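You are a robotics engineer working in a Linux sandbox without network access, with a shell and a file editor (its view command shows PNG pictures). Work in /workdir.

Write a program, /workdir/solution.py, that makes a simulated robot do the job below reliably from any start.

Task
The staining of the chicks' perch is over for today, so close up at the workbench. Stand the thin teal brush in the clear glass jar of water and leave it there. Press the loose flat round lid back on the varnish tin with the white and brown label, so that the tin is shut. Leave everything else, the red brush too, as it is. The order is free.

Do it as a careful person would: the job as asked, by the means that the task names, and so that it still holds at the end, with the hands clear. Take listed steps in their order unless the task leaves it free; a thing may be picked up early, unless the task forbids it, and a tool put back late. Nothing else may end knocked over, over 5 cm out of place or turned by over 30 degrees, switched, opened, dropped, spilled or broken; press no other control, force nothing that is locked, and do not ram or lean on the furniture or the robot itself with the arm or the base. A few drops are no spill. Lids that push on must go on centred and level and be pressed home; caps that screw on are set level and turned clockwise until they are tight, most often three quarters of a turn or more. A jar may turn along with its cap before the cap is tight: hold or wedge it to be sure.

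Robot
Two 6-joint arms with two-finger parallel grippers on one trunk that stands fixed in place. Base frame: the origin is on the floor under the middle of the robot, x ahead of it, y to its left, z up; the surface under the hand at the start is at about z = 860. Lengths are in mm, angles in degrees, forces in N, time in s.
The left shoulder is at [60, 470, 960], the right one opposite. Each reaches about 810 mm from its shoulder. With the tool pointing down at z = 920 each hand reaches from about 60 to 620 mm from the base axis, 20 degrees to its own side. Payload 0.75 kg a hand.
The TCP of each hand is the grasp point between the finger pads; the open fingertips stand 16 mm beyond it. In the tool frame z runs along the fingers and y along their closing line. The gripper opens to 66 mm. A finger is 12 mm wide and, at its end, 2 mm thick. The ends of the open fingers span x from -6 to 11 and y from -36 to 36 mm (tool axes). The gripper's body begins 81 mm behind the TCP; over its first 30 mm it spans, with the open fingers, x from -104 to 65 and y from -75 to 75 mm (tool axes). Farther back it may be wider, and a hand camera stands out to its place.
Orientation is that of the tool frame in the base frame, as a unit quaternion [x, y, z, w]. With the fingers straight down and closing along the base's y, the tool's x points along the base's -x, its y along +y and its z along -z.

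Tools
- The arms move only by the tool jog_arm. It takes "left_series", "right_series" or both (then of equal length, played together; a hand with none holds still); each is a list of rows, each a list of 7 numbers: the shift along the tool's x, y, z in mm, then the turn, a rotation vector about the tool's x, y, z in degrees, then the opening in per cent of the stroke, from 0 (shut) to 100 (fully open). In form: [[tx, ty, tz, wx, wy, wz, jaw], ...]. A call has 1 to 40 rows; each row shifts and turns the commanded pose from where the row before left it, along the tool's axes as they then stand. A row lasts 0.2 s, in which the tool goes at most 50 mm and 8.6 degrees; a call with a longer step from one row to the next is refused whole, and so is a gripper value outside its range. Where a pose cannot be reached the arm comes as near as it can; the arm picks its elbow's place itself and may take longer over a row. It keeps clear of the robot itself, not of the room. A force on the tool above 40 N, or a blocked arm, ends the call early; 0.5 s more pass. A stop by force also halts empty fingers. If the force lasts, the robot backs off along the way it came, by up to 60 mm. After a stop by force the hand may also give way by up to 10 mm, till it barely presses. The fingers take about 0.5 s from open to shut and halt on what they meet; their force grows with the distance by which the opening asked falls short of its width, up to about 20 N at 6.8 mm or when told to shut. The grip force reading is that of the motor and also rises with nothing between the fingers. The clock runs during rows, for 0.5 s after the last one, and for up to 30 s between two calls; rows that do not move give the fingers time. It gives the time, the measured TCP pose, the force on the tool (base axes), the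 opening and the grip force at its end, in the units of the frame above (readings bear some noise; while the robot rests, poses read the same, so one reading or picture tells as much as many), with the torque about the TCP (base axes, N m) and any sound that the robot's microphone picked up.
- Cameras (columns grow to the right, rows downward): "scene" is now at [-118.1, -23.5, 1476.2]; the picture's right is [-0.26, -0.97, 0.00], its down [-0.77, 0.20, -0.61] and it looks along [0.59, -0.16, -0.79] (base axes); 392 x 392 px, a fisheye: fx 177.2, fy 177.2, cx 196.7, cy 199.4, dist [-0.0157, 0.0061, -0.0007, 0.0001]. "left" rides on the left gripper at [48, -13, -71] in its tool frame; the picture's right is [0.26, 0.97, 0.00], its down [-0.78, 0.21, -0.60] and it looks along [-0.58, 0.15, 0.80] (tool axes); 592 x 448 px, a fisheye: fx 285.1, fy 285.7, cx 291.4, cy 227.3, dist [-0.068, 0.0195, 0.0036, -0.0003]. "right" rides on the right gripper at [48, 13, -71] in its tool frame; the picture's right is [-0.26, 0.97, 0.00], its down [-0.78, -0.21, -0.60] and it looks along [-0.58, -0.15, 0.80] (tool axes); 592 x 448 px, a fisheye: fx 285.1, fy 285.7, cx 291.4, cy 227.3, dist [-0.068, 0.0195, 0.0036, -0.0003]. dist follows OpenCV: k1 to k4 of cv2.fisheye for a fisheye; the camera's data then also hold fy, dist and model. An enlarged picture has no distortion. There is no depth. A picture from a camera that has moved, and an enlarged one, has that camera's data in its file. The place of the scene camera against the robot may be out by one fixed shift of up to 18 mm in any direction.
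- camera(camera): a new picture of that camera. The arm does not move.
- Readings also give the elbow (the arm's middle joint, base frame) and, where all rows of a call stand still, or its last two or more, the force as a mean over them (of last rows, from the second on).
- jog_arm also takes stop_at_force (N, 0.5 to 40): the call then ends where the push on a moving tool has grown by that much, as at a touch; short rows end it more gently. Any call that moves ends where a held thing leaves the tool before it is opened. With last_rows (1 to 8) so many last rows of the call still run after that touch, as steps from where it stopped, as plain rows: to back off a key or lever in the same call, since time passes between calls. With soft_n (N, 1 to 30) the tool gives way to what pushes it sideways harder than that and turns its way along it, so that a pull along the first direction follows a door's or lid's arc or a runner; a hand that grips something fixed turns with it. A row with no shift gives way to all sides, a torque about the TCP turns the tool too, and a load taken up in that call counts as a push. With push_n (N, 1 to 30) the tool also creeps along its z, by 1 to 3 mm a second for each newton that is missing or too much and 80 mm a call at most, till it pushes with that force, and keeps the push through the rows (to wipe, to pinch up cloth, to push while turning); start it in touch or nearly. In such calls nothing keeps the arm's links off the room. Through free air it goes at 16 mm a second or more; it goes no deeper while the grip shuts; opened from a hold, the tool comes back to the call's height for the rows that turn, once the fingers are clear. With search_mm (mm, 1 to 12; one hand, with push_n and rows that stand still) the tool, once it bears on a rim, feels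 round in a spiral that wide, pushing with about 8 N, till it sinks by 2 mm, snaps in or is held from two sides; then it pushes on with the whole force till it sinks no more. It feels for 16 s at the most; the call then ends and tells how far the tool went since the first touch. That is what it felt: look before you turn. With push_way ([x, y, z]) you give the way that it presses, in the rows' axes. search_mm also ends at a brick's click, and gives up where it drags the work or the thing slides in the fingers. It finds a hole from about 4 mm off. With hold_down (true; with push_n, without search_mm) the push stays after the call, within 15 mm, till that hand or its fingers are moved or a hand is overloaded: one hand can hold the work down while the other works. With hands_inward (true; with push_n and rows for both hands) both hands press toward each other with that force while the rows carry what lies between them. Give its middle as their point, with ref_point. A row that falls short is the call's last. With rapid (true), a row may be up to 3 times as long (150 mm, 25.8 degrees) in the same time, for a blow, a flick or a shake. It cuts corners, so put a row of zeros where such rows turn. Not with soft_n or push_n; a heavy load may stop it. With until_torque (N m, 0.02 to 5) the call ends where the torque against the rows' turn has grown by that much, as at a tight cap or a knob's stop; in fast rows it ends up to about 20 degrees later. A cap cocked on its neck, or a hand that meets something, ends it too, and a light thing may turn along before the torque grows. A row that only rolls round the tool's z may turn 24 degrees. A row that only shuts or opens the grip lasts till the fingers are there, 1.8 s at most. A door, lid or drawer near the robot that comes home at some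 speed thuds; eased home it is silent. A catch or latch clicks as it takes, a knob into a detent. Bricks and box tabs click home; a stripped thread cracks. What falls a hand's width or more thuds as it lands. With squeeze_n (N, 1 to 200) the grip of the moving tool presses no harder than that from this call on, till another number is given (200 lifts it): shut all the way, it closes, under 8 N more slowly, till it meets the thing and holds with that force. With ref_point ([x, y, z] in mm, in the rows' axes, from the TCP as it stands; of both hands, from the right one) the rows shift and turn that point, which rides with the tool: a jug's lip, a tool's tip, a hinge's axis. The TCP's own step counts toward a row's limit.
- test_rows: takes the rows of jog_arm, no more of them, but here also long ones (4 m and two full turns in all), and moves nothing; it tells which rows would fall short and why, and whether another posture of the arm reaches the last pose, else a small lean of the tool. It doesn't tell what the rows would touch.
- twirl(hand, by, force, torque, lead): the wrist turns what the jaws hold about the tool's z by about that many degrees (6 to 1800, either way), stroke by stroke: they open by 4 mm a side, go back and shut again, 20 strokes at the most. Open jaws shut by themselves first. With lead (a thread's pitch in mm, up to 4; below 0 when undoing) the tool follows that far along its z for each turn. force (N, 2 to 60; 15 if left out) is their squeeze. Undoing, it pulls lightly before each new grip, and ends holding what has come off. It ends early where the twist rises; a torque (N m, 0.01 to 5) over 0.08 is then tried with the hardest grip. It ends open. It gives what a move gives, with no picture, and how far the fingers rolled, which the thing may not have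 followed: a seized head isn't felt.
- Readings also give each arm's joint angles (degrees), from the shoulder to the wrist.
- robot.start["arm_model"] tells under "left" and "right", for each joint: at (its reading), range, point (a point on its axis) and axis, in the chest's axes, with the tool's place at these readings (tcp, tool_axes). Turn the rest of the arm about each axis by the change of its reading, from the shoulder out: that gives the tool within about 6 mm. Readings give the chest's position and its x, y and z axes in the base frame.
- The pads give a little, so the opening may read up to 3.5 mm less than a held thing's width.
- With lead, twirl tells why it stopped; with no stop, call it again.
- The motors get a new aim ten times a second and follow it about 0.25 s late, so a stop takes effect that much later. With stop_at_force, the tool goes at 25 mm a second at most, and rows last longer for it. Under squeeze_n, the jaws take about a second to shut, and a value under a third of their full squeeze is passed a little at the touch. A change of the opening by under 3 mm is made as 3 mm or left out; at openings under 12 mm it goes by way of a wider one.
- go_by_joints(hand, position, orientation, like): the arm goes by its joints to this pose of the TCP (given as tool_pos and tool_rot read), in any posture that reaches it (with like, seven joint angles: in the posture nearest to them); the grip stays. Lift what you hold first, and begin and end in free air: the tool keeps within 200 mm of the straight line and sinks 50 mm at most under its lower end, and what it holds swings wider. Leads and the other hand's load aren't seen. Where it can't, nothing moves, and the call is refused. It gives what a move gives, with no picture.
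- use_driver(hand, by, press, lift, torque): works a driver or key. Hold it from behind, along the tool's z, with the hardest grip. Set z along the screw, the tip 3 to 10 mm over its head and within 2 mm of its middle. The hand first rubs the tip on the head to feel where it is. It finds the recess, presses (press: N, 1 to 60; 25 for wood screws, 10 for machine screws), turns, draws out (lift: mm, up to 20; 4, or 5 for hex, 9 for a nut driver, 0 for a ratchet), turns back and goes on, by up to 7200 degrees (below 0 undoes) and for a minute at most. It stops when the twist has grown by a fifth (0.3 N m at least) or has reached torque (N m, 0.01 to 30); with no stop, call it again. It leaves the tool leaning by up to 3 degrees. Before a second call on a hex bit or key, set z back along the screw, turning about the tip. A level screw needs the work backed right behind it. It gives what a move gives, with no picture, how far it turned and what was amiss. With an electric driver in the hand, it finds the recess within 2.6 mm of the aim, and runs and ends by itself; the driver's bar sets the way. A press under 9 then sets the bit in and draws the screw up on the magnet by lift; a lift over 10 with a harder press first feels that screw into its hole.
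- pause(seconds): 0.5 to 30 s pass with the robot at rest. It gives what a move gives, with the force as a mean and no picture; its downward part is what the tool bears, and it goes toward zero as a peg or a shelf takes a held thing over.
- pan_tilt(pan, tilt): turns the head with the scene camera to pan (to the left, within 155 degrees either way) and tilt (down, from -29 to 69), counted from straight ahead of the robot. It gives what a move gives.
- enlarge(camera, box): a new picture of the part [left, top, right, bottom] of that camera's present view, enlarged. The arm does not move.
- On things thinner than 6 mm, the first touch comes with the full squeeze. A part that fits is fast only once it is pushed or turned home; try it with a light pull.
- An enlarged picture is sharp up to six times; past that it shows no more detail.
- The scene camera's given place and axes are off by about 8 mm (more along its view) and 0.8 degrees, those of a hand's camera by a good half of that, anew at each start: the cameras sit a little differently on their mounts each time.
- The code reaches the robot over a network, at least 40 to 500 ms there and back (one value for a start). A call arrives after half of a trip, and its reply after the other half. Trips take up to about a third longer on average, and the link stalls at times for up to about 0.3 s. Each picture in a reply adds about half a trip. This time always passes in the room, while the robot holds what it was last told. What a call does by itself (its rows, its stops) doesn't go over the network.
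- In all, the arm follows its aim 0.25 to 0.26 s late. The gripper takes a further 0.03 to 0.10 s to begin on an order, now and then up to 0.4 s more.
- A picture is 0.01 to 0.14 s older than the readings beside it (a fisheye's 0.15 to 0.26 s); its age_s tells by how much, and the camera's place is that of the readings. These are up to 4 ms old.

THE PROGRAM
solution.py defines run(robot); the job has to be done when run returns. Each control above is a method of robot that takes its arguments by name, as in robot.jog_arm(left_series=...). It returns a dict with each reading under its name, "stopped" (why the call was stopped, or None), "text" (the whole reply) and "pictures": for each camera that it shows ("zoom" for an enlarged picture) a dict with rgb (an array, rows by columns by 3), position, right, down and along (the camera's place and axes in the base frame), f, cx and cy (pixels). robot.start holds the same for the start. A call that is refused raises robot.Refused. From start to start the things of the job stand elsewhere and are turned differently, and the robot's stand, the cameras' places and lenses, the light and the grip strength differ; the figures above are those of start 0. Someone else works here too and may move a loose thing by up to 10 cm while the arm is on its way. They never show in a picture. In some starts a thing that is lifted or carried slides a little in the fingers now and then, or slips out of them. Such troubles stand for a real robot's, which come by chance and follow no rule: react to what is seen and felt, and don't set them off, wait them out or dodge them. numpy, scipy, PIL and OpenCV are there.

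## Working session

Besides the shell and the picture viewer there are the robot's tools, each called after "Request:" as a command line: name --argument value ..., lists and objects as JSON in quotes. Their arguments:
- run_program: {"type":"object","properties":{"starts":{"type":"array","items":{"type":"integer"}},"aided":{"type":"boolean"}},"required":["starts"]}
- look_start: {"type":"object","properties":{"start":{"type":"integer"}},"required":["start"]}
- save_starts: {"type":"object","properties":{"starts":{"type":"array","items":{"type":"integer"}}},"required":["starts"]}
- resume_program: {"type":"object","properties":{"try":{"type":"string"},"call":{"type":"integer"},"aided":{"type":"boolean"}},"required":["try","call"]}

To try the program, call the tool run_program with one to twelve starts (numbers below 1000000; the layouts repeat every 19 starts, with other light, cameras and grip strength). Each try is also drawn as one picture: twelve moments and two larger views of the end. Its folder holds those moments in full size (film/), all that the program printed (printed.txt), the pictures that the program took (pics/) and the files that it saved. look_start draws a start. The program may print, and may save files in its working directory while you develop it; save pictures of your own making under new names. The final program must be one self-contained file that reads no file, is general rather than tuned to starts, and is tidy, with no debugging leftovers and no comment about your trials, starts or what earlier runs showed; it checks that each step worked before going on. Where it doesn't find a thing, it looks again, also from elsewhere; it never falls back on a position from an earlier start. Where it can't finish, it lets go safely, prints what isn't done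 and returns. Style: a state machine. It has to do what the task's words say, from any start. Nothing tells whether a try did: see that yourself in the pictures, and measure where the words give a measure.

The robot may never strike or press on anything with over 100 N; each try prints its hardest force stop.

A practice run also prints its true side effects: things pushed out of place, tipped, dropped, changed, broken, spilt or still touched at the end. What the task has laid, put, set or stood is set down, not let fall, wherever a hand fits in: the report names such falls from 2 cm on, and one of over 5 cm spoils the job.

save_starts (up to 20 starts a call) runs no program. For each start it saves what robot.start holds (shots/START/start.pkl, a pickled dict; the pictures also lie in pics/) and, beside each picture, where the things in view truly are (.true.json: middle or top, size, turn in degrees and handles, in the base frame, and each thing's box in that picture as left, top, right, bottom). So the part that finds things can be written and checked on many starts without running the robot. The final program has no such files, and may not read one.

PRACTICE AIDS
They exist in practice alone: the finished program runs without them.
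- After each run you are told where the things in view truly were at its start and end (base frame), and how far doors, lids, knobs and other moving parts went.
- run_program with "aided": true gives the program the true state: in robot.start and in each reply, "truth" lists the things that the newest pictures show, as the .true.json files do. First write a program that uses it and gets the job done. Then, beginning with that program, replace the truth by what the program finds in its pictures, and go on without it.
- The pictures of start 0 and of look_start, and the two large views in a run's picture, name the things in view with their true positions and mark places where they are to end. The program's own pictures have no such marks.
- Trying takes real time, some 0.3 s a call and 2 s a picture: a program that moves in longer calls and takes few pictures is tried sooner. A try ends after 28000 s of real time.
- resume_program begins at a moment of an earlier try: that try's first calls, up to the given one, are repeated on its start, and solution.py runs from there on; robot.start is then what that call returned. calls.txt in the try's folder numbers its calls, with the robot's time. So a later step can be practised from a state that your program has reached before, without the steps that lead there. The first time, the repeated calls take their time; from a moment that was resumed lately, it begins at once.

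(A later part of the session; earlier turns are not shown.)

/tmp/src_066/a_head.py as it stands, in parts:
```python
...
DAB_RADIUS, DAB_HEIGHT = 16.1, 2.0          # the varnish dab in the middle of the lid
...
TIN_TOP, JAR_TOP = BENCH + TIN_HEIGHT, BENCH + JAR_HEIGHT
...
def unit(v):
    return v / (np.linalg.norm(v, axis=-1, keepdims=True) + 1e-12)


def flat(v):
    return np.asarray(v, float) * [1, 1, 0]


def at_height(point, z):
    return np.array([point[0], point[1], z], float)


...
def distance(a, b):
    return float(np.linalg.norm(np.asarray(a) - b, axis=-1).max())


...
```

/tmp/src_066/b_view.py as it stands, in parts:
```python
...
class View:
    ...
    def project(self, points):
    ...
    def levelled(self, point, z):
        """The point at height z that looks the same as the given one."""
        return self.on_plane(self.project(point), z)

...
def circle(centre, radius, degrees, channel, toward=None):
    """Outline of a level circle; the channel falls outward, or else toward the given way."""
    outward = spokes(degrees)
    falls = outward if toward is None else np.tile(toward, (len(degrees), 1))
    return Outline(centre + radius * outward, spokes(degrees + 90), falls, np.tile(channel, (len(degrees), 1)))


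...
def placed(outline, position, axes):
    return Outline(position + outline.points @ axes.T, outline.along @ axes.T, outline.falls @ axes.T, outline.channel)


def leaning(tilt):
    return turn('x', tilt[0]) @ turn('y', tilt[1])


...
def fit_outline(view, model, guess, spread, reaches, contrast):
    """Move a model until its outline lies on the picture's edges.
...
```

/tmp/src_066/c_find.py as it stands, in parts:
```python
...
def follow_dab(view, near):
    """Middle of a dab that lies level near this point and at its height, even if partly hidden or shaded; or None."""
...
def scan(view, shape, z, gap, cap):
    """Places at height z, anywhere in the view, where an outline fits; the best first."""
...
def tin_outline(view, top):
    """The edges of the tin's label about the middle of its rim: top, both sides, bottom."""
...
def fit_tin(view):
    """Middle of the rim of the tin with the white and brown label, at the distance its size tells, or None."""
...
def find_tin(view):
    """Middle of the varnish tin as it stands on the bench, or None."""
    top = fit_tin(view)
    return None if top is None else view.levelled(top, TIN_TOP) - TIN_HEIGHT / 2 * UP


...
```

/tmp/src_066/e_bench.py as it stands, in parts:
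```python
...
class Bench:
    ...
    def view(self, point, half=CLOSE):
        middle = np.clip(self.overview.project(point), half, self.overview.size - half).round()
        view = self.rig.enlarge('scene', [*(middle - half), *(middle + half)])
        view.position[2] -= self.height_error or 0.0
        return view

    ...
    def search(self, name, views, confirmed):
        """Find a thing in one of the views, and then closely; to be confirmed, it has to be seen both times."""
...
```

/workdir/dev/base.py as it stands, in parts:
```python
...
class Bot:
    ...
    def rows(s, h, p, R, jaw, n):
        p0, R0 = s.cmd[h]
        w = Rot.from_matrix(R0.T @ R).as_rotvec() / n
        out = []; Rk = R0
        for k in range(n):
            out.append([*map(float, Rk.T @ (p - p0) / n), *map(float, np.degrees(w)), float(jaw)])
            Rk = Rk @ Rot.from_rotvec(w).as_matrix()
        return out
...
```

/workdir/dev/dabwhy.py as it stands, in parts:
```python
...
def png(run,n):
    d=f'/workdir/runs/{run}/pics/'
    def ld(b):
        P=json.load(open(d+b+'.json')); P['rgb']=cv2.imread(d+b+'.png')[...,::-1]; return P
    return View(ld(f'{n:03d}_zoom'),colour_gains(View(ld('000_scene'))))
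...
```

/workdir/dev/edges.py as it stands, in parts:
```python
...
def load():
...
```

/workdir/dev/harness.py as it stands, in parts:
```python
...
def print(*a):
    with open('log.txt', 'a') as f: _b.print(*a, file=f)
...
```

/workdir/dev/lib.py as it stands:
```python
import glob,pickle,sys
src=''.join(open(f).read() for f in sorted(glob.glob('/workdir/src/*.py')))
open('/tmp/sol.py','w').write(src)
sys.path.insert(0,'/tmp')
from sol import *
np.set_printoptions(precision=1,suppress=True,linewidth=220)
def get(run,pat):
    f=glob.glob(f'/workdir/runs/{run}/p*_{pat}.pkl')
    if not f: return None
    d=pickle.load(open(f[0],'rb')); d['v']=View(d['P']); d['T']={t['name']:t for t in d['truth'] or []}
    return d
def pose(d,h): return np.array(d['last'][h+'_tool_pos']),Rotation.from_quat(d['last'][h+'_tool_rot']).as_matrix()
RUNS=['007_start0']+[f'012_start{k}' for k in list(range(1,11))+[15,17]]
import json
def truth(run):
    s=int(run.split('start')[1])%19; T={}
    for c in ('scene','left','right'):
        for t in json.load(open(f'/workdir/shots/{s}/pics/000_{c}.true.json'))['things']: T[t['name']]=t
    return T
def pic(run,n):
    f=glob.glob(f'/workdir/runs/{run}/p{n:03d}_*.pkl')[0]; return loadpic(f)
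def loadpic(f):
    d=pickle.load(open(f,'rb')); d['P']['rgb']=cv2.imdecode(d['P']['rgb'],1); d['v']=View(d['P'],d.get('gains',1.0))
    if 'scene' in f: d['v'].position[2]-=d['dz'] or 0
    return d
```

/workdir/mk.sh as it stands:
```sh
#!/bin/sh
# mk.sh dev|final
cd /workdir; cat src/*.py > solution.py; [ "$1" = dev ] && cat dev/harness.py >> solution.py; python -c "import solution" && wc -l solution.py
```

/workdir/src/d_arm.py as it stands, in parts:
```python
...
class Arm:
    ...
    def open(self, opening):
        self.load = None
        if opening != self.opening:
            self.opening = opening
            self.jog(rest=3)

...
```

View /workdir/v/a.png

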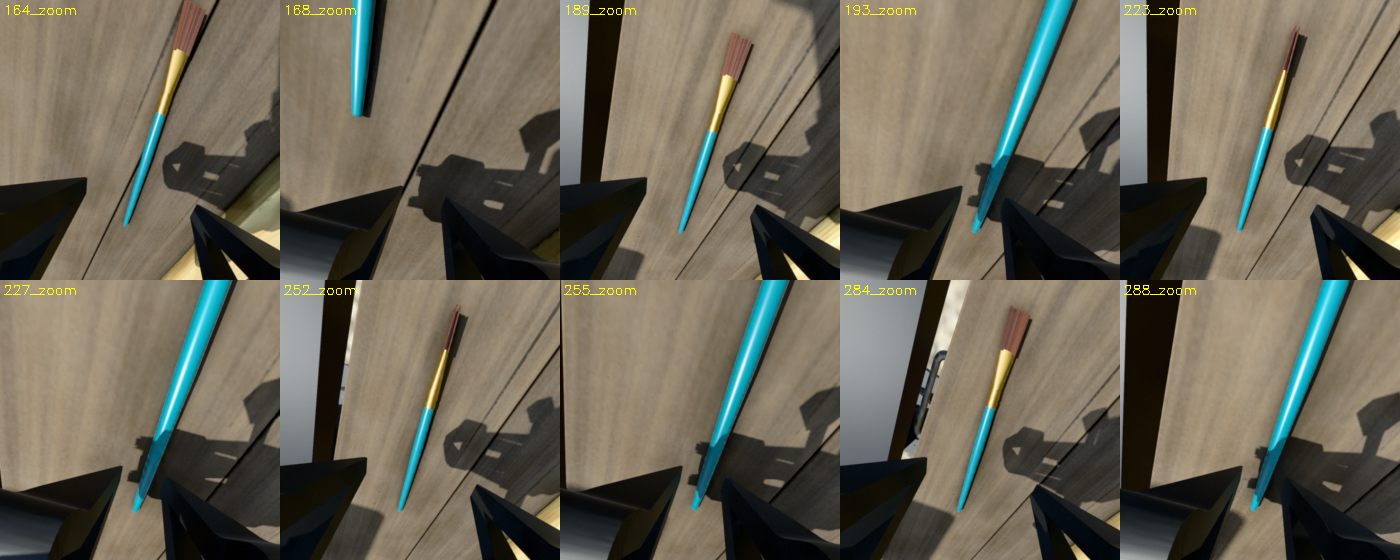

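```bash
cd /workdir; cat runs/067_start378/calls.txt | sed -n 70,150p | tr '\n' ';'; echo; cat > dev/track_lid.py <<'E'
import sys; sys.path.insert(0,'/workdir/dev')
from dabwhy import *
def track(run, last_only=False):
    out=[]
    for f in sorted(glob.glob(f'/workdir/runs/{run}/pics/*_zoom.json'))[(-6 if last_only else 20):]:
        n=int(f[-13:-10]); P=json.load(open(f))
        if P['position'][2]<1300: out.append(f'{n} hand'); continue
        v=png(run,n); t=find_tin(v)
        if t is None: continue
        d=follow_dab(v, at_height(t, TIN_TOP+DAB_HEIGHT))
        if d is not None: out.append(f'{n} tin {t[:2].round(1)} lid-tin {(d-t)[:2].round(1)}')
    return out
if __name__=='__main__':
    if sys.argv[1]=='end':
        for r in sys.argv[2:]: print(r, track(r,True)[-2:])
    else: print('\n'.join(track(sys.argv[1])))
E
python dev/track_lid.py 067_start378
```

```text
70 81.2 s jog_arm;71 81.4 s enlarge;72 83.7 s jog_arm;73 84.0 s enlarge;74 86.0 s jog_arm;75 86.2 s enlarge;76 89.2 s jog_arm;77 91.7 s jog_arm;78 92.0 s enlarge;79 92.3 s enlarge;80 96.0 s jog_arm;81 97.6 s go_by_joints;82 99.2 s go_by_joints;83 100.8 s go_by_joints;84 102.5 s go_by_joints;85 104.1 s go_by_joints;86 105.4 s jog_arm;87 105.6 s enlarge;88 106.0 s enlarge;89 106.5 s enlarge;90 107.0 s enlarge;91 109.5 s jog_arm;92 109.7 s enlarge;93 111.2 s jog_arm;94 112.6 s jog_arm;95 113.9 s jog_arm;96 114.1 s enlarge;97 116.9 s jog_arm;98 117.1 s enlarge;99 117.5 s enlarge;100 119.9 s jog_arm;101 122.4 s jog_arm;102 122.6 s enlarge;103 125.5 s jog_arm;104 125.7 s enlarge;105 128.7 s jog_arm;106 128.9 s enlarge;107 131.4 s jog_arm;108 131.6 s enlarge;109 133.2 s go_by_joints;110 133.4 s enlarge;111 135.8 s jog_arm;112 136.8 s go_by_joints;113 138.5 s go_by_joints;114 139.4 s go_by_joints;115 140.8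 s jog_arm;116 141.0 s enlarge;117 141.4 s enlarge;118 142.0 s enlarge;119 142.4 s enlarge;120 144.7 s jog_arm;121 146.0 s jog_arm;122 146.2 s enlarge;123 147.7 s jog_arm;124 149.0 s jog_arm;125 150.4 s jog_arm;126 152.9 s jog_arm;127 154.8 s jog_arm;128 155.9 s go_by_joints;129 156.8 s go_by_joints;130 158.6 s go_by_joints;131 160.6 s jog_arm;132 160.8 s enlarge;133 161.3 s enlarge;134 161.8 s enlarge;135 162.4 s enlarge;136 162.8 s enlarge;137 163.1 s enlarge;138 165.5 s go_by_joints;139 166.7 s go_by_joints;140 168.0 s jog_arm;141 168.2 s enlarge;142 168.6 s enlarge;143 169.0 s enlarge;144 169.6 s enlarge;145 170.0 s enlarge;146 170.6 s enlarge;147 171.1 s enlarge;148 171.8 s enlarge;149 172.3 s enlarge;150 175.2 s jog_arm;
60 hand
64 hand
82 tin [ 529.7 -264.9] lid-tin [ 47.5 -37.9]
84 tin [ 529.7 -264.9] lid-tin [ -2. -20.]
87 tin [ 529.5 -264.3] lid-tin [-17.5 -14.1]
89 tin [ 529.1 -264.7] lid-tin [-22.4 -11.9]
93 tin [ 529.7 -264.6] lid-tin [-31.1  -8.3]
94 tin [ 529.4 -264.6] lid-tin [-31.1  -8.4]
104 tin [ 529.8 -264.6] lid-tin [-31.2  -8.4]
105 tin [ 529.2 -264.6] lid-tin [-30.9  -8.6]
107 hand
110 hand
114 tin [ 529.5 -264.4] lid-tin [-31.1  -8.5]
117 tin [ 529.7 -264.4] lid-tin [-31.2  -8.3]
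118 tin [ 529.3 -264.4] lid-tin [-31.   -8.3]
121 tin [ 528.8 -264.5] lid-tin [-24.2  -5.7]
124 tin [ 529.2 -264.6] lid-tin [-17.4  -2.8]
126 tin [ 529.5 -264.4] lid-tin [-8.5 -0.4]
128 tin [ 529.3 -264.1] lid-tin [-3.4  0.6]
131 tin [ 529.1 -264.1] lid-tin [-2.8  0.3]
138 tin [ 530.2 -264.6] lid-tin [-3.5  1. ]
139 tin [ 529.8 -264.6] lid-tin [-3.4  1. ]
141 hand
144 hand
156 tin [ 529.8 -264.5] lid-tin [-3.2  0.6]
158 tin [ 530.2 -264.4] lid-tin [-3.3  0.6]
170 tin [ 530.9 -264.6] lid-tin [-3.6  1. ]
173 tin [ 529.8 -264.5] lid-tin [-3.2  0.6]
174 hand
176 hand
183 tin [ 529.9 -264.6] lid-tin [-3.2  0.6]
185 tin [ 530.2 -264.4] lid-tin [-3.2  0.6]
201 hand
205 hand
222 tin [ 529.9 -264.5] lid-tin [-3.2  0.6]
233 tin [ 529.9 -264.6] lid-tin [-3.2  0.6]
235 tin [ 530.2 -264.4] lid-tin [-3.3  0.6]
```

```bash
cd /workdir && python dev/track_lid.py end 066_start312 067_start324 067_start331 067_start343 067_start359 067_start340 062_start305; ls dev; sed -n 1,40p dev/seat.py
```

```text
066_start312 ['212 tin [486.5  -6.8] lid-tin [ 0.3 -0. ]', '213 tin [485.8  -7.1] lid-tin [ 1.5 -0.1]']
067_start324 ['226 tin [403.9  24. ] lid-tin [0.8 0.1]', '228 tin [403.9  24. ] lid-tin [0.8 0. ]']
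067_start331 ['254 tin [458.8 -13.8] lid-tin [ 0.8 -0.1]', '255 tin [459.  -14.1] lid-tin [0.4 0.1]']
067_start343 ['255 tin [433.1  45.4] lid-tin [1.2 0.4]', '258 tin [433.4  45.6] lid-tin [ 0.5 -0.3]']
067_start359 ['217 tin [ 545.  -263.3] lid-tin [-0.5 -0.2]', '219 tin [ 544.8 -263.3] lid-tin [-0.5 -0.2]']
067_start340 ['215 tin [ 512.5 -252.9] lid-tin [ 0.4 -0.2]', '218 tin [ 512.5 -252.8] lid-tin [ 0.4 -0.2]']
062_start305 ['225 tin [418.   17.6] lid-tin [0.8 0. ]', '227 tin [418.4  17.9] lid-tin [ 0.7 -0. ]']
base.py
camerr.pkl
cast.py
dabs.py
dabwhy.py
drop.py
e1.py
e2.py
e3.py
e4.py
e5.py
e6.py
e7.py
edges.py
edges2.py
eff.py
ends.py
exp_302.py
exp_302b.py
exp_drag.py
exp_drag2.py
exp_drag3.py
exp_move.py
falsefits.py
fing.py
floor.py
follow.py
gt.py
harness.py
held.py
hover.py
lib.py
miss.py
moved.py
moved2.py
plans.py
plans2.py
seat.py
solution_044.txt
solution_055.txt
solution_062.txt
solution_066.txt
tau.py
tidy.py
tilt.py
tin_eval.py
tiperr.py
tm.py
track_lid.py
x1.py
x2.py
x3.py
x4.py
x5.py
x6.py
import sys,re,ast,numpy as np,glob
for run in sys.argv[1:]:
    L=open(f'/workdir/runs/{run}/log.txt').read().splitlines(); on=False; T={}; tin=None; out=None
    for l in L:
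        for k,v in re.findall(r'(tin|lid)=(\[.*?\])',l): T[k]=np.array(eval(v))
        if l.startswith('STATE'): on='press_lid' in l or 'centre' in l; p0=None
        if not on: continue
        if 'PLAN' in l: print(l[20:])
        m=re.match(r'#(\d+) t\S+ . jog<press<\w+ (\S+) (\[.*?\]) F (\[.*?\])',l)
        if m:
            p=np.array(eval(m[3])); p0=p if p0 is None else p0
            out=f"#{m[1]} f{float(m[2]):.0f} d{(p-p0).round(1).tolist()} F{np.round(eval(m[4])).astype(int).tolist()} true{(T['lid'][:2]-T['tin'][:2]).tolist()} tin{T['tin'][:2].tolist()} y{T['lid'][3]}"+(' SNAP' if 'snap' in l else '')
        if 'find_tin [' in l: tin=np.array(eval(l[l.index('['):]))
        if 'find_dab [' in l and out:
            d=np.array(eval(l[l.index('['):]))[:3]; c=np.array([-110,0,1480]); d=c+(d-c)*(979-c[2])/(d[2]-c[2]); print(out.replace(', ',','),'see',(d-tin)[:2].round(1)); out=None
```

```bash
cd /workdir; cat > solution.py <<'E'
def run(robot):
    s = robot.start
    print([l for l in s['text'].splitlines() if l.startswith(('heard', 'right_tool_pos', 'right_ft_force', 'right_joint', 'right_tool_rot'))])
    t = s.get('truth') or []
    print([(x['name'], x['centre']) for x in (t.get('things', t) if isinstance(t, dict) else t) if x['name'] in ('lid', 'wood varnish tin')])
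E
```

```text
(no output)
```

Request:
resume_program --try "067_start378" --call 97 --aided true

```text
start 378: the program ran to its end; ended at 117 s after 0 calls; force stops 0; side effects: varnish/cap is still touched; picture: runs/068_start378/film.png
truly, at the start (base frame, mm): teal brush middle [255.0, -19.0, 865.0], turned 79.0 degrees; water jar middle [410.0, 114.0, 915.0], turned -167.0 degrees; wood varnish tin middle [517.0, -257.0, 918.0], turned -22.0 degrees; lid middle [290.0, -190.0, 862.0], turned -90.0 degrees; short perch rail middle [535.0, 310.0, 879.0], turned -89.0 degrees; stain cup middle [560.0, -120.0, 896.0], turned -90.0 degrees
truly, at the end (base frame, mm): teal brush middle [255.0, -19.0, 865.0], turned 79.0 degrees; water jar middle [410.0, 114.0, 915.0], turned -167.0 degrees; wood varnish tin middle [517.0, -257.0, 918.0], turned -22.0 degrees; lid middle [486.0, -265.0, 979.0], turned -68.0 degrees; stain cup middle [560.0, -120.0, 896.0], turned -90.0 degrees; stirring stick middle [655.0, -305.0, 862.0], turned 0.0 degrees; open stain tin middle [550.0, -490.0, 918.0], turned -90.0 degrees; right bench drawer middle [416.0, -240.0, 730.0], slid to 0.0 (shut 0.0, open 330.0); microfibre rag middle [822.0, -412.0, 863.0], its own corners [[688.0, -293.0, 863.0], [701.0, -536.0, 863.0], [947.0, -526.0, 863.0], [935.0, -282.0, 863.0]], 100% lying open; short perch rail middle [535.0, 310.0, 879.0], turned -89.0 degrees; red brush middle [650.0, 80.0, 865.0], turned -86.0 degrees; wide paint brush middle [715.0, 70.0, 868.0], turned -87.0 degrees
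truly, parts that move: right bench drawer slides from 0 (shut) to 330 (open) mm: 0 at the start, 0 to 0 on the way, 0 at the end
['right_tool_pos: [483.3, -280.5, 996.9]', 'right_tool_rot: [0.322, 0.946, 0.004, 0.023]', 'right_ft_force: [-0.2, 0.8, 3.4]', 'right_joint angles: [24.7, 19.6, 0.0, 75.4, -1.5, 82.7, 62.4]']
[('wood varnish tin', [517.0, -257.0, 918.0]), ('lid', [486.0, -265.0, 979.0])]
```

Request:
resume_program --try "067_start378" --call 105 --aided true

```text
start 378: the program ran to its end; ended at 129 s after 0 calls; force stops 0; side effects: varnish/cap is still touched; picture: runs/069_start378/film.png
truly, at the start (base frame, mm): teal brush middle [255.0, -19.0, 865.0], turned 79.0 degrees; water jar middle [410.0, 114.0, 915.0], turned -167.0 degrees; wood varnish tin middle [517.0, -257.0, 918.0], turned -22.0 degrees; lid middle [290.0, -190.0, 862.0], turned -90.0 degrees; short perch rail middle [535.0, 310.0, 879.0], turned -89.0 degrees; stain cup middle [560.0, -120.0, 896.0], turned -90.0 degrees
truly, at the end (base frame, mm): teal brush middle [255.0, -19.0, 865.0], turned 79.0 degrees; water jar middle [410.0, 114.0, 915.0], turned -167.0 degrees; wood varnish tin middle [517.0, -257.0, 918.0], turned -22.0 degrees; lid middle [509.0, -257.0, 979.0], turned -67.0 degrees; stain cup middle [560.0, -120.0, 896.0], turned -90.0 degrees; stirring stick middle [655.0, -305.0, 862.0], turned 0.0 degrees; open stain tin middle [550.0, -490.0, 918.0], turned -90.0 degrees; right bench drawer middle [416.0, -240.0, 730.0], slid to 0.0 (shut 0.0, open 330.0); microfibre rag middle [822.0, -412.0, 863.0], its own corners [[688.0, -293.0, 863.0], [701.0, -536.0, 863.0], [947.0, -526.0, 863.0], [935.0, -282.0, 863.0]],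 100% lying open; red brush middle [650.0, 80.0, 865.0], turned -86.0 degrees; short perch rail middle [535.0, 310.0, 879.0], turned -89.0 degrees; wide paint brush middle [715.0, 70.0, 868.0], turned -87.0 degrees
truly, parts that move: right bench drawer slides from 0 (shut) to 330 (open) mm: 0 at the start, 0 to 0 on the way, 0 at the end
['right_tool_pos: [505.9, -273.0, 996.7]', 'right_tool_rot: [0.317, 0.948, 0.016, 0.037]', 'right_ft_force: [-21.1, -7.2, 11.5]', 'right_joint angles: [24.5, 23.1, 0.0, 70.1, -1.5, 82.5, 61.6]']
[('wood varnish tin', [517.0, -257.0, 918.0]), ('lid', [509.0, -257.0, 979.0])]
```

Request:
resume_program --try "067_start378" --call 107 --aided true

```text
start 378: the program ran to its end; ended at 132 s after 0 calls; force stops 0; side effects: varnish/cap is still touched; picture: runs/070_start378/film.png
truly, at the start (base frame, mm): teal brush middle [255.0, -19.0, 865.0], turned 79.0 degrees; water jar middle [410.0, 114.0, 915.0], turned -167.0 degrees; wood varnish tin middle [517.0, -257.0, 918.0], turned -22.0 degrees; lid middle [290.0, -190.0, 862.0], turned -90.0 degrees; short perch rail middle [535.0, 310.0, 879.0], turned -89.0 degrees; stain cup middle [560.0, -120.0, 896.0], turned -90.0 degrees
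truly, at the end (base frame, mm): teal brush middle [255.0, -19.0, 865.0], turned 79.0 degrees; water jar middle [410.0, 114.0, 915.0], turned -167.0 degrees; wood varnish tin middle [517.0, -257.0, 918.0], turned -22.0 degrees; lid middle [514.0, -256.0, 979.0], turned -67.0 degrees; stain cup middle [560.0, -120.0, 896.0], turned -90.0 degrees; stirring stick middle [655.0, -305.0, 862.0], turned 0.0 degrees; open stain tin middle [550.0, -490.0, 918.0], turned -90.0 degrees; right bench drawer middle [416.0, -240.0, 730.0], slid to 0.0 (shut 0.0, open 330.0); microfibre rag middle [822.0, -412.0, 863.0], its own corners [[688.0, -293.0, 863.0], [701.0, -536.0, 863.0], [947.0, -526.0, 863.0], [935.0, -282.0, 863.0]], 100% lying open; red brush middle [650.0, 80.0, 865.0], turned -86.0 degrees; short perch rail middle [535.0, 310.0, 879.0], turned -89.0 degrees; wide paint brush middle [715.0, 70.0, 868.0], turned -87.0 degrees
truly, parts that move: right bench drawer slides from 0 (shut) to 330 (open) mm: 0 at the start, 0 to 0 on the way, 0 at the end
['right_tool_pos: [510.8, -272.0, 996.7]', 'right_tool_rot: [0.317, 0.948, 0.017, 0.036]', 'right_ft_force: [-22.4, -7.8, 12.0]', 'right_joint angles: [24.3, 24.2, 0.0, 68.4, -1.4, 83.1, 61.3]']
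[('wood varnish tin', [517.0, -257.0, 918.0]), ('lid', [514.0, -256.0, 979.0])]
```

Request:
resume_program --try "067_start378" --call 109 --aided true

```text
start 378: the program ran to its end; ended at 133 s after 0 calls; force stops 0; side effects: none; picture: runs/071_start378/film.png
truly, at the start (base frame, mm): teal brush middle [255.0, -19.0, 865.0], turned 79.0 degrees; water jar middle [410.0, 114.0, 915.0], turned -167.0 degrees; wood varnish tin middle [517.0, -257.0, 918.0], turned -22.0 degrees; lid middle [290.0, -190.0, 862.0], turned -90.0 degrees; short perch rail middle [535.0, 310.0, 879.0], turned -89.0 degrees; stain cup middle [560.0, -120.0, 896.0], turned -90.0 degrees
truly, at the end (base frame, mm): teal brush middle [255.0, -19.0, 865.0], turned 79.0 degrees; water jar middle [410.0, 114.0, 915.0], turned -167.0 degrees; wood varnish tin middle [517.0, -257.0, 918.0], turned -22.0 degrees; lid middle [514.0, -256.0, 979.0], turned -67.0 degrees; stain cup middle [560.0, -120.0, 896.0], turned -90.0 degrees; stirring stick middle [655.0, -305.0, 862.0], turned 0.0 degrees; open stain tin middle [550.0, -490.0, 918.0], turned -90.0 degrees; right bench drawer middle [416.0, -240.0, 730.0], slid to 0.0 (shut 0.0, open 330.0); microfibre rag middle [822.0, -412.0, 863.0], its own corners [[688.0, -293.0, 863.0], [701.0, -536.0, 863.0], [947.0, -526.0, 863.0], [935.0, -282.0, 863.0]], 100% lying open; short perch rail middle [535.0, 310.0, 879.0], turned -89.0 degrees; red brush middle [650.0, 80.0, 865.0], turned -86.0 degrees; wide paint brush middle [715.0, 70.0, 868.0], turned -87.0 degrees
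truly, parts that move: right bench drawer slides from 0 (shut) to 330 (open) mm: 0 at the start, 0 to 0 on the way, 0 at the end
['right_tool_pos: [508.4, -273.2, 1016.3]', 'right_tool_rot: [0.317, 0.947, 0.032, 0.051]', 'right_ft_force: [12.9, 6.3, 0.0]', 'right_joint angles: [24.2, 21.7, 0.0, 68.7, -1.3, 82.8, 61.3]', 'heard: snap']
[('wood varnish tin', [517.0, -257.0, 918.0]), ('lid', [514.0, -256.0, 979.0])]
```

```bash
cd /workdir && ./mk.sh final && cmp solution.py dev/solution_066.txt
```

```text
1428 solution.py
```

```bash
cd /workdir; grep -n "def fit_tin" -B22 -A42 src/c_find.py; python - <<'E'
import sys; sys.path.insert(0,'/workdir/dev')
from dabwhy import *
run='067_start378'
ns=[int(f[-13:-10]) for f in sorted(glob.glob(f'/workdir/runs/{run}/pics/*_zoom.json'))]
for n in ns[2:8]:
    t=fit_tin(png(run,n)); print(n, t)
    if t is not None: dz=t[2]-TIN_TOP
for d in (dz-1,dz-0.3,dz,dz+0.3,dz+1):
  o=[]
  for n in (118,121,124,126,128,131):
    v=png(run,n); v.position[2]-=d; t=find_tin(v); l=follow_dab(v,at_height(t,TIN_TOP+DAB_HEIGHT)); o.append(f'{t[:2].round(1)}{(l-t)[:2].round(1)}')
  print(round(d,1),*o)
E
```

```text
86-
87-
88-def scan(view, shape, z, gap, cap):
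89-    """Places at height z, anywhere in the view, where an outline fits; the best first."""
90-    middle = view.on_plane(view.size / 2, z)
91-    gap *= view.focal[0] / np.linalg.norm(middle - view.position)
92-    step = max(gap, view.size[0] / 150)
93-    places = view.on_plane(lattice((0, view.size[0], step), (0, view.size[1], step)), z)
94-    for shift in best_shifts(view, placed(shape(view, middle), middle, np.eye(3)), places - middle, gap, cap):
95-        yield middle + shift
96-
97-
98-def tin_outline(view, top):
99-    """The edges of the tin's label about the middle of its rim: top, both sides, bottom."""
100-    toward, half = facing(view, top, TIN_RADIUS)
101-    front = toward + np.linspace(-0.9, 0.9, 24) * half
102-    sides = [segment(TIN_RADIUS * out - 12 * UP, TIN_RADIUS * out - 64 * UP, out, 24, WHITENESS)
103-             for out in spokes(toward + np.array([-half, half]))]
104-    return joined([circle(-LABEL_TOP * UP, TIN_RADIUS, front, WHITENESS, UP), *sides,
105-                   circle(-LABEL_BOTTOM * UP, TIN_RADIUS, front, WARMTH, -UP)])
106-
107-
108:def fit_tin(view):
109-    """Middle of the rim of the tin with the white and brown label, at the distance its size tells, or None."""
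110-    for guess in islice(scan(view, tin_outline, TIN_TOP, 3.0, 0.5), 4):
111-        x = np.r_[guess, 0, 0]
112-        scale = view.focal[0] / np.linalg.norm(guess - view.position)
113-        for reaches in ((4 * scale, 2 * scale), (3, 2)):
114-            outline = tin_outline(view, x[:3])
115-            x, held = fit_outline(view, lambda y: placed(outline, y[:3], leaning(y[3:])), x,
116-                                  np.array([20, 20, 20, 0.7, 0.7]), reaches, 0.12)
117-        top, left, right, bottom = held.reshape(4, -1).mean(1)
118-        if top + left + right + 2 * bottom > 2.9 and bottom > 0.3 and abs(x[2] - TIN_TOP) < 35:
119-            return x[:3]
120-    return None
121-
122-
123-def find_tin(view):
124-    """Middle of the varnish tin as it stands on the bench, or None."""
125-    top = fit_tin(view)
126-    return None if top is None else view.levelled(top, TIN_TOP) - TIN_HEIGHT / 2 * UP
127-
128-
129-def water_outline(view, foot):
130-    """The edges of the water in the jar, about the middle of the jar's foot."""
131-    toward, half = facing(view, foot, WATER_RADIUS)
132-    arc = np.linspace(-1, 1, 24)
133-    sides = [segment(WATER_RADIUS * out + JAR_FLOOR * UP, WATER_RADIUS * out + WATER_HEIGHT * UP, out, 8, COOLNESS)
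134-             for out in spokes(toward + np.array([-half, half]))]
135-    return joined([circle(JAR_FLOOR * UP, WATER_RADIUS, toward + arc * half, COOLNESS),
136-                   circle(WATER_HEIGHT * UP, WATER_RADIUS, toward + 180 + arc * (180 - half), COOLNESS), *sides])
137-
138-
139-def fit_water(view, foot):
140-    """Middle of the jar, if there is pale blue water at about this place; else None."""
141-    scale = view.focal[0] / np.linalg.norm(foot - view.position)
142-    outline = water_outline(view, foot)
143-
144-    def water(x):
145-        return placed(outline, at_height(x, BENCH), np.diag(x[[2, 2, 3]]))
146-
147-    x, held = fit_outline(view, water, [*foot[:2], 1, 1], np.array([10, 10, 0.01, 0.03]), (4 * scale, 4, 3), 0.07)
148-    border = view.project(water(x).points)
149-    middle = border.mean(0)
150-    inside, outside = np.log(lookup(view.rgb, middle + np.multiply.outer([0.8, 1.3], border - middle)))
10 None
11 [ 515.2 -258.4  989.1]
12 [ 517.1 -259.3  986.8]
13 [ 517.1 -259.3  986.8]
14 [ 517.1 -259.3  986.8]
15 None
8.8 [ 518.  -259.8][-30.4  -8.4] [ 517.5 -259.9][-23.7  -5.7] [ 517.9 -259.9][-17.1  -2.9] [ 518.2 -259.7][-8.3 -0.5] [ 518.1 -259.5][-3.3  0.4] [ 517.8 -259.4][-2.7  0.2]
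9.5 [ 517.1 -259.4][-30.4  -8.4] [ 516.6 -259.5][-23.7  -5.7] [ 517.  -259.6][-17.   -2.9] [ 517.3 -259.4][-8.3 -0.5] [ 521.4 -261.1][-7.5  2.4] [ 516.9 -259.1][-2.7  0.3]
9.8 [ 516.7 -259.2][-30.4  -8.4] [ 516.3 -259.4][-23.7  -5.7] [ 516.6 -259.4][-17.   -2.9] [ 516.9 -259.2][-8.3 -0.5] [ 521. -261.][-7.5  2.4] [ 516.5 -258.9][-2.7  0.3]
10.1 [ 516.3 -259.1][-30.4  -8.4] [ 515.9 -259.2][-23.6  -5.7] [ 516.3 -259.3][-17.   -2.9] [ 516.5 -259. ][-8.3 -0.5] [ 520.6 -260.8][-7.5  2.4] [ 516.2 -258.8][-2.7  0.3]
10.8 [ 515.4 -258.7][-30.3  -8.3] [ 515.  -258.9][-23.6  -5.7] [ 515.4 -258.9][-17.   -2.9] [ 515.6 -258.7][-8.3 -0.5] [ 515.5 -258.5][-3.3  0.4] [ 515.3 -258.4][-2.7  0.3]
```

```bash
cd /workdir && grep -n "def fit_outline" -A32 src/b_view.py; cat > dev/tinfit.py <<'E'
import sys; sys.path.insert(0,'/workdir/dev')
from dabwhy import *
def fits(view, n=4, rounds=2):
    out=[]
    for guess in islice(scan(view, tin_outline, TIN_TOP, 3.0, 0.5), n):
        x = np.r_[guess, 0, 0]
        scale = view.focal[0] / np.linalg.norm(guess - view.position)
        tr=[]
        for reaches in [(4 * scale, 2 * scale)]*(rounds-1)+[(3, 2)]:
            outline = tin_outline(view, x[:3])
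            x, held = fit_outline(view, lambda y: placed(outline, y[:3], leaning(y[3:])), x, np.array([20, 20, 20, 0.7, 0.7]), reaches, 0.12)
            tr.append(np.r_[view.levelled(x[:3],TIN_TOP)[:2],x[2:]].round(1))
        out.append((guess[:2].round(1),tr,held.reshape(4, -1).mean(1).round(2),x,outline))
    return out
if __name__=='__main__':
    ims=[]
    for d in (8.8,9.8):
        v=png('067_start378',128); v.position[2]-=d
        for r in (2,3):
            F=fits(v,2,r)
            for f in F: print(d,r,*f[:3])
            if r==2:
                im=cv2.imread('/workdir/runs/067_start378/pics/128_zoom.png'); x,o=F[0][3:]
                for p in v.project(placed(o,x[:3],leaning(x[3:])).points): cv2.circle(im,tuple(np.round(p).astype(int)),1,(0,0,255),-1)
                ims.append(im)
    cv2.imwrite('/workdir/v/a.png',np.hstack(ims))
E
python dev/tinfit.py
```

```text
97:def fit_outline(view, model, guess, spread, reaches, contrast):
98-    """Move a model until its outline lies on the picture's edges.
99-
100-    model(x) gives the outline, spread is the doubt about each entry of the guess and
101-    reaches are the search widths in pixels, one for each round. Returns x and, for each
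102-    point of the outline, whether an edge bears it out.
103-    """
104-    x = guess = np.asarray(guess, float)
105-    for reach in reaches:
106-        outline = model(x)
107-        pixels, normals = picture_normals(view, outline)
108-        steps = np.arange(-np.ceil(reach) - 2, np.ceil(reach) + 2.01, 0.5)
109-        colours = lookup(view.rgb, pixels[:, None] + steps[None, :, None] * normals[:, None])
110-        colours = np.log(colours) if reach > 4 else colours / colours.mean(1, keepdims=True)
111-        profile = np.einsum('nsc,nc->ns', colours, outline.channel)
112-        fall = np.nan_to_num(profile[:, :-6] - profile[:, 6:])
113-        steps = steps[3:-3]
114-        best = 1 + np.argmax((fall * (1 - 0.4 * (steps / steps[-1]) ** 2))[:, 1:-1], 1)
115-        before, peak, after = (fall[np.arange(len(fall)), best + k] for k in (-1, 0, 1))
116-        fine = np.clip((after - before) / (2 * np.maximum(2 * peak - before - after, 1e-6)), -1, 1)
117-        edges = pixels + (steps[best] + 0.5 * fine)[:, None] * normals
118-        seen = peak > contrast
119-
120-        def misses(y):
121-            return np.sum((view.project(model(y).points) - edges) * normals, 1)
122-
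123-        x = least_squares(lambda y: np.r_[misses(y)[seen], (y - guess) / spread], x,
124-                          loss='cauchy', f_scale=max(0.6, reach / 6), max_nfev=25).x
125-    return x, seen & (np.abs(misses(x)) < 1.5)
126-
127-
128-def colour_gains(view):
129-    """Factors on red, green and blue that undo a camera's colour cast, from the lit wood of the bench."""
8.8 2 [ 517.  -260.2] [array([ 518.2, -259.6,  976. ,   -0.4,    0.1]), array([ 518.1, -259.5,  975.5,   -0.4,    0.2])] [1.  1.  0.7 1. ]
8.8 2 [ 498.8 -250.6] [array([ 492.6, -248.3,  948.7,    0. ,    4.5]), array([ 492.3, -248.2,  949.1,    0. ,    4.6])] [0.6 1.  0.9 0. ]
8.8 3 [ 517.  -260.2] [array([ 518.2, -259.6,  976. ,   -0.4,    0.1]), array([ 518.2, -259.6,  975.9,   -0.4,    0.2]), array([ 518.1, -259.5,  975.4,   -0.4,    0.2])] [1.  1.  0.7 1. ]
8.8 3 [ 498.8 -250.6] [array([ 492.6, -248.3,  948.7,    0. ,    4.5]), array([ 492.6, -248.3,  949.5,    0. ,    4.5]), array([ 492.3, -248.2,  949.1,    0.1,    4.7])] [0.6 1.  0.9 0. ]
9.8 2 [ 519.9 -260.9] [array([ 520.9, -261. ,  976.7,    1.2,    3.2]), array([ 521. , -261. ,  976.8,    1.2,    3.3])] [0.9 1.  0.6 1. ]
9.8 2 [ 497.1 -250.3] [array([ 494.3, -248.9,  952. ,   -1.6,    0.1]), array([ 493.7, -248.9,  952. ,   -1.4,   -0. ])] [0.5 1.  0.8 0. ]
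9.8 3 [ 519.9 -260.9] [array([ 520.9, -261. ,  976.7,    1.2,    3.2]), array([ 521. , -261. ,  976.6,    1.2,    3.3]), array([ 521. , -261. ,  976.7,    1.1,    3.3])] [0.9 1.  0.6 1. ]
9.8 3 [ 497.1 -250.3] [array([ 494.3, -248.9,  952. ,   -1.6,    0.1]), array([ 493.8, -248.8,  951.8,   -1.5,    0. ]), array([ 493.6, -248.9,  952.3,   -1.4,    0. ])] [0.5 1.  0.8 0. ]
```

View /workdir/v/a.png

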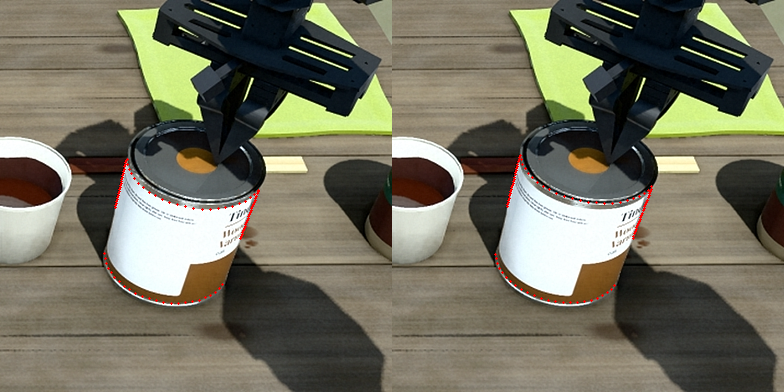

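```bash
cd /workdir && cat > dev/tinout.py <<'E'
import glob,re,numpy as np,pickle
def collect():
    R=[]
    for f in sorted(glob.glob('/workdir/runs/0[456]*/log.txt')):
        T=None; rows=[]
        for l in open(f):
            m=re.search(r'tin=(\[.*?\])',l)
            if m: T=np.array(eval(m[1]))[:2]
            m=re.match(r'#(\d+) pic (\w+) (\S+)',l)
            if m: n,cam,who=int(m[1]),m[2],m[3]
            if 'find_tin [' in l and T is not None and cam=='scene':
                rows.append((n,who,np.array(eval(l[l.index('['):]))[:2]-T,T))
        if len(rows)>5:
            med=np.median([r[2] for r in rows],0)
            R+=[(f[:-8],n,who,e-med,T+med) for n,who,e,T in rows]
    return R
if __name__=='__main__':
    R=collect(); e=np.array([np.linalg.norm(r[3]) for r in R]); c=np.array(['lid_to_tin' in r[2] for r in R])
    print(len(R), np.percentile(e,[50,90,99]), (e>2).sum(), c.sum(), (e[c]>2).sum())
    for r,x in zip(R,e):
        if x>2: print(r[0][14:],r[1],r[2][13:],r[3].round(1))
E
python dev/tinout.py | head -90
```

```text
2482 [ 0.32015621  1.56851693 15.26699092] 235 1056 47
043_start19 11 sweep [ 7.4 -3.4]
043_start19 12 search [ 6.7 -3.1]
043_start19 98 lid_to_tin [-0.9 -2.2]
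043_start26 10 sweep [ 3.1 -0.9]
043_start37 10 sweep [-4.7  1.1]
043_start37 11 search [-5.1  1.1]
043_start37 96 lid_to_tin [-4.8  0.4]
043_start37 98 lid_to_tin [-2.8  0.3]
043_start37 104 track [-2.9  0.3]
043_start37 114 lid_to_tin [-2.7  0.1]
043_start42 11 search [-2.   0.8]
043_start51 10 sweep [-3.   1.5]
043_start51 11 search [-4.1  1.4]
043_start56 9 sweep [-3.4  1. ]
043_start56 10 search [-4.1  0.7]
043_start64 10 sweep [ 3.9 -1.6]
043_start64 11 search [ 2.8 -1.1]
043_start64 70 lay_lid [ 4.7 -2.7]
043_start70 10 sweep [ 5.8 -2.2]
043_start70 11 search [ 5.3 -2.1]
043_start73 27 sweep [-53.8 -32.3]
043_start73 38 sweep [-52.5 -33. ]
045_start108 10 sweep [13.3 -5.7]
045_start108 11 search [12.7 -5.5]
045_start112 10 sweep [15.8 -6.4]
045_start112 11 search [14.7 -6.1]
045_start113 10 sweep [2.  0.2]
045_start113 76 lay_lid [ 1.2 -2. ]
045_start114 11 sweep [16.8 -8. ]
045_start114 12 search [16.  -7.7]
045_start116 10 sweep [-5.3  2. ]
045_start116 11 search [-6.4  2. ]
045_start116 79 lay_lid [-0.2 -2.9]
045_start117 10 sweep [-5.8  2. ]
045_start117 11 search [-6.7  1.7]
045_start117 71 lay_lid [ 7.5 -3.9]
045_start117 78 lay_lid [ 1.3 -2.8]
045_start117 98 track [-0.2 -2.4]
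045_start117 111 lid_to_tin [-2.2 -3.4]
045_start117 113 lid_to_tin [ 0.  -3.6]
045_start117 120 sweep [7.7 0.5]
045_start117 121 search [ 0.8 -3.7]
045_start117 132 lid_to_tin [ 0.2 -2.3]
045_start117 134 lid_to_tin [-0.4 -2.5]
045_start118 102 lid_to_tin [-2.   0.2]
045_start119 10 sweep [18.4 -4.7]
045_start119 11 search [17.4 -4.7]
045_start120 9 sweep [ 7.7 -2.2]
045_start120 10 search [ 7.  -2.3]
045_start121 10 sweep [12.1 -4.6]
045_start121 11 search [10.4 -4.5]
045_start122 9 sweep [15.4  0.3]
045_start122 10 search [14.8  0.2]
045_start122 162 lid_to_tin [-2.4 -1.7]
046_start117 10 sweep [-6.1  2.1]
046_start117 11 search [-7.1  1.9]
046_start117 71 lay_lid [ 2.5 -2.5]
046_start117 73 lay_lid [ 0.8 -2.1]
046_start117 77 lid_to_tin [ 0.6 -4.3]
046_start122 9 sweep [15.5  0.2]
046_start122 10 search [14.9  0.2]
046_start122 107 lid_to_tin [-0.5 -2.3]
046_start122 117 track [-0.5 -2.2]
046_start122 222 lid_to_tin [-3.8 -0.1]
046_start123 10 sweep [-5.6  1.5]
046_start123 11 search [-6.3  1.3]
046_start131 10 sweep [-6.1  3. ]
046_start131 11 search [-7.3  3.4]
046_start131 143 lid_to_tin [-2.5 -0.8]
047_start131 13 sweep [-5.7  1.6]
047_start131 14 search [-6.6  3.2]
047_start131 62 lid_to_tin [-3.  -0.1]
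048_start131 13 sweep [-5.4  1.6]
048_start131 14 search [-6.2  3.1]
049_start122 12 sweep [17.7 -0.7]
049_start122 13 search [15.5  0. ]
049_start122 39 lid_to_tin [-0.8 -3.8]
049_start122 41 lid_to_tin [-3.8 -3.7]
049_start122 69 lid_to_tin [ 2.9 -3.3]
049_start122 92 lid_to_tin [-1.1 -2.3]
049_start122 110 lid_to_tin [-2.4  0.2]
049_start122 117 lid_to_tin [-1.9 -1.8]
049_start122 161 lid_to_tin [ 0.6 -2. ]
049_start122 162 lid_to_tin [ 1. -2.]
049_start122 195 lid_to_tin [-0.3 -3.7]
050_start122 12 sweep [18.1 -0.8]
050_start122 13 search [15.6  0.1]
050_start122 62 lid_to_tin [-0.3 -2.1]
050_start122 73 lid_to_tin [ 0.9 -3.1]Exception ignored on flushing sys.stdout:
BrokenPipeError: [Errno 32] Broken pipe
```

```bash
cd /workdir; grep -n "def follow_dab" -A22 src/c_find.py; grep -n "def loadpic" -A12 dev/lib.py; grep -n "def best_shifts" -A22 src/*.py; grep -n "def leaning" -A4 src/*.py;  grep -n "def levelled" -A5 src/*.py
```

```text
62:def follow_dab(view, near):
63-    """Middle of a dab that lies level near this point and at its height, even if partly hidden or shaded; or None."""
64-    def ring(x, radius=DAB_RADIUS):
65-        return circle(at_height(x, near[2]), radius, np.arange(0.0, 360.0, 4.0), WARMTH)
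66-
67-    guess = near + next(best_shifts(view, ring(near), lattice((-45, 45, 1.5), (-45, 45, 1.5), (0, 0, 1)), 2.5, 0.5))
68-    x, held = fit_outline(view, ring, guess[:2], 10.0, (2, 2), 0.18)
69-    filled = orange(view.read(view.rgb, ring(x, 0.7 * DAB_RADIUS).points[None]))
70-    return at_height(x, near[2]) if np.mean(held & filled) > 0.55 else None
71-
72-
73-def find_lid(view):
74-    """Middle of the lid as it lies on the bench or on the tin, or None."""
75-    halfway = BENCH + TIN_HEIGHT / 2
76-    dab = find_dab(view, halfway, TIN_HEIGHT / 2 + 40)
77-    if dab is None:
78-        return None
79-    return view.levelled(dab.position, (BENCH if dab.position[2] < halfway else TIN_TOP) + DAB_HEIGHT)
80-
81-
82-def facing(view, centre, radius):
83-    """Heading from an upright cylinder to the camera, and half the arc that the camera sees."""
84-    toward = flat(view.position - centre)
22:def loadpic(f):
23-    d=pickle.load(open(f,'rb')); d['P']['rgb']=cv2.imdecode(d['P']['rgb'],1); d['v']=View(d['P'],d.get('gains',1.0))
24-    if 'scene' in f: d['v'].position[2]-=d['dz'] or 0
25-    return d
src/b_view.py:135:def best_shifts(view, outline, shifts, gap, cap):
src/b_view.py-136-    """Shifts that lay the outline on many edges, judged gap pixels to either side; the best first."""
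src/b_view.py-137-    normals = gap * picture_normals(view, outline)[1]
src/b_view.py-138-    pixels = view.project(outline.points + shifts[:, None])
src/b_view.py-139-    colours = np.log(cv2.GaussianBlur(view.rgb, (0, 0), gap / 3))
src/b_view.py-140-    fall = np.einsum('snc,nc->sn', lookup(colours, pixels - normals) - lookup(colours, pixels + normals),
src/b_view.py-141-                     outline.channel)
src/b_view.py-142-    shifts = shifts[np.argsort(-np.clip(np.nan_to_num(fall), -cap / 3, cap).mean(1))]
src/b_view.py-143-    while len(shifts):
src/b_view.py-144-        yield shifts[0]
src/b_view.py-145-        shifts = shifts[np.linalg.norm(shifts - shifts[0], axis=1) > 12]
src/b_view.py-146-
src/b_view.py-147-
src/b_view.py-148-def lattice(*ranges):
src/b_view.py-149-    """All points of a grid, given (start, stop, step) for each axis."""
src/b_view.py-150-    axes = [np.arange(start, stop + 1e-6, step) for start, stop, step in ranges]
src/b_view.py-151-    return np.stack(np.meshgrid(*axes, indexing='ij'), -1).reshape(-1, len(ranges))
src/b_view.py-152-
src/b_view.py-153-
src/b_view.py:86:def leaning(tilt):
src/b_view.py-87-    return turn('x', tilt[0]) @ turn('y', tilt[1])
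src/b_view.py-88-
src/b_view.py-89-
src/b_view.py-90-def picture_normals(view, outline):
src/b_view.py:47:    def levelled(self, point, z):
src/b_view.py-48-        """The point at height z that looks the same as the given one."""
src/b_view.py-49-        return self.on_plane(self.project(point), z)
src/b_view.py-50-
src/b_view.py-51-    def read(self, image, points):
src/b_view.py-52-        """Values of an image of this view at a 2-D array of points; NaN outside it."""
```

```bash
cd /workdir && cat > dev/tinfollow.py <<'E'
import sys; sys.path.insert(0,'/workdir/dev')
from dabwhy import *
from tinout import collect
from multiprocessing import Pool
cv2.setNumThreads(1)
def fit_from(view, x, spread, plan):
    scale = view.focal[0] / np.linalg.norm(x[:3] - view.position)
    for reaches in plan(scale):
        outline = tin_outline(view, x[:3])
        x, held = fit_outline(view, lambda y: placed(outline, y[:3], leaning(y[3:])), x, np.array(spread), reaches, 0.12)
    return np.r_[view.levelled(x[:3], TIN_TOP)[:2], x[2:], held.reshape(4, -1).mean(1)]
def one(job):
    run, items = job; out=[]; prev=None
    for n, who in items:
        try: d=loadpic(f'{run}/p{n:03d}_scene.pkl')
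        except OSError: continue
        if d['dz'] is None: continue
        v=d['v']; T=d['T']; t=find_tin(v)
        if t is None: continue
        if 'lid_to_tin' in who and T['lid'][2]==979 and prev is not None:
            l=follow_dab(v, at_height(t,TIN_TOP+DAB_HEIGHT))
            if l is not None:
                true=l[:2]-(np.array(T['lid'][:2])-T['tin'][:2])
                S=[20,20,20,.7,.7]; full=lambda s:((4*s,2*s),(3,2)); near=lambda s:((2*s,3),(2,))
                to=unit(flat(v.position-t)); top=at_height(t,TIN_TOP)
                multi=[fit_from(v,np.r_[top+k*to,0,0],S,near) for k in (-3,0,3)]
                seeded=fit_from(v,np.r_[at_height(prev,TIN_TOP),0,0],S,near)
                out.append(dict(run=run[14:],n=n,true=true,e0=t[:2],multi=multi,seeded=seeded,prev=prev[:2]))
                prev=np.r_[seeded[:2],0]; continue
        if prev is None or distance(prev[:2],t[:2])>10: prev=t
    return out
if __name__=='__main__':
    J={}
    for run,n,who,e,_ in collect():
        if run[14:17]>='043': J.setdefault(run,[]).append((n,who))
    J={r:[it for k,it in enumerate(v) if k<5 or 'lid_to_tin' in it[1]] for r,v in J.items()}
    with Pool(2) as p: R=sum(p.map(one,list(J.items()),1),[])
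    pickle.dump(R,open('/tmp/tinfollow.pkl','wb')); print(len(R))
E
time OMP_NUM_THREADS=1 OPENBLAS_NUM_THREADS=1 timeout 570 python dev/tinfollow.py
```

```text
1042
real	2m23.818s
user	4m22.143s
sys	0m16.608s
```

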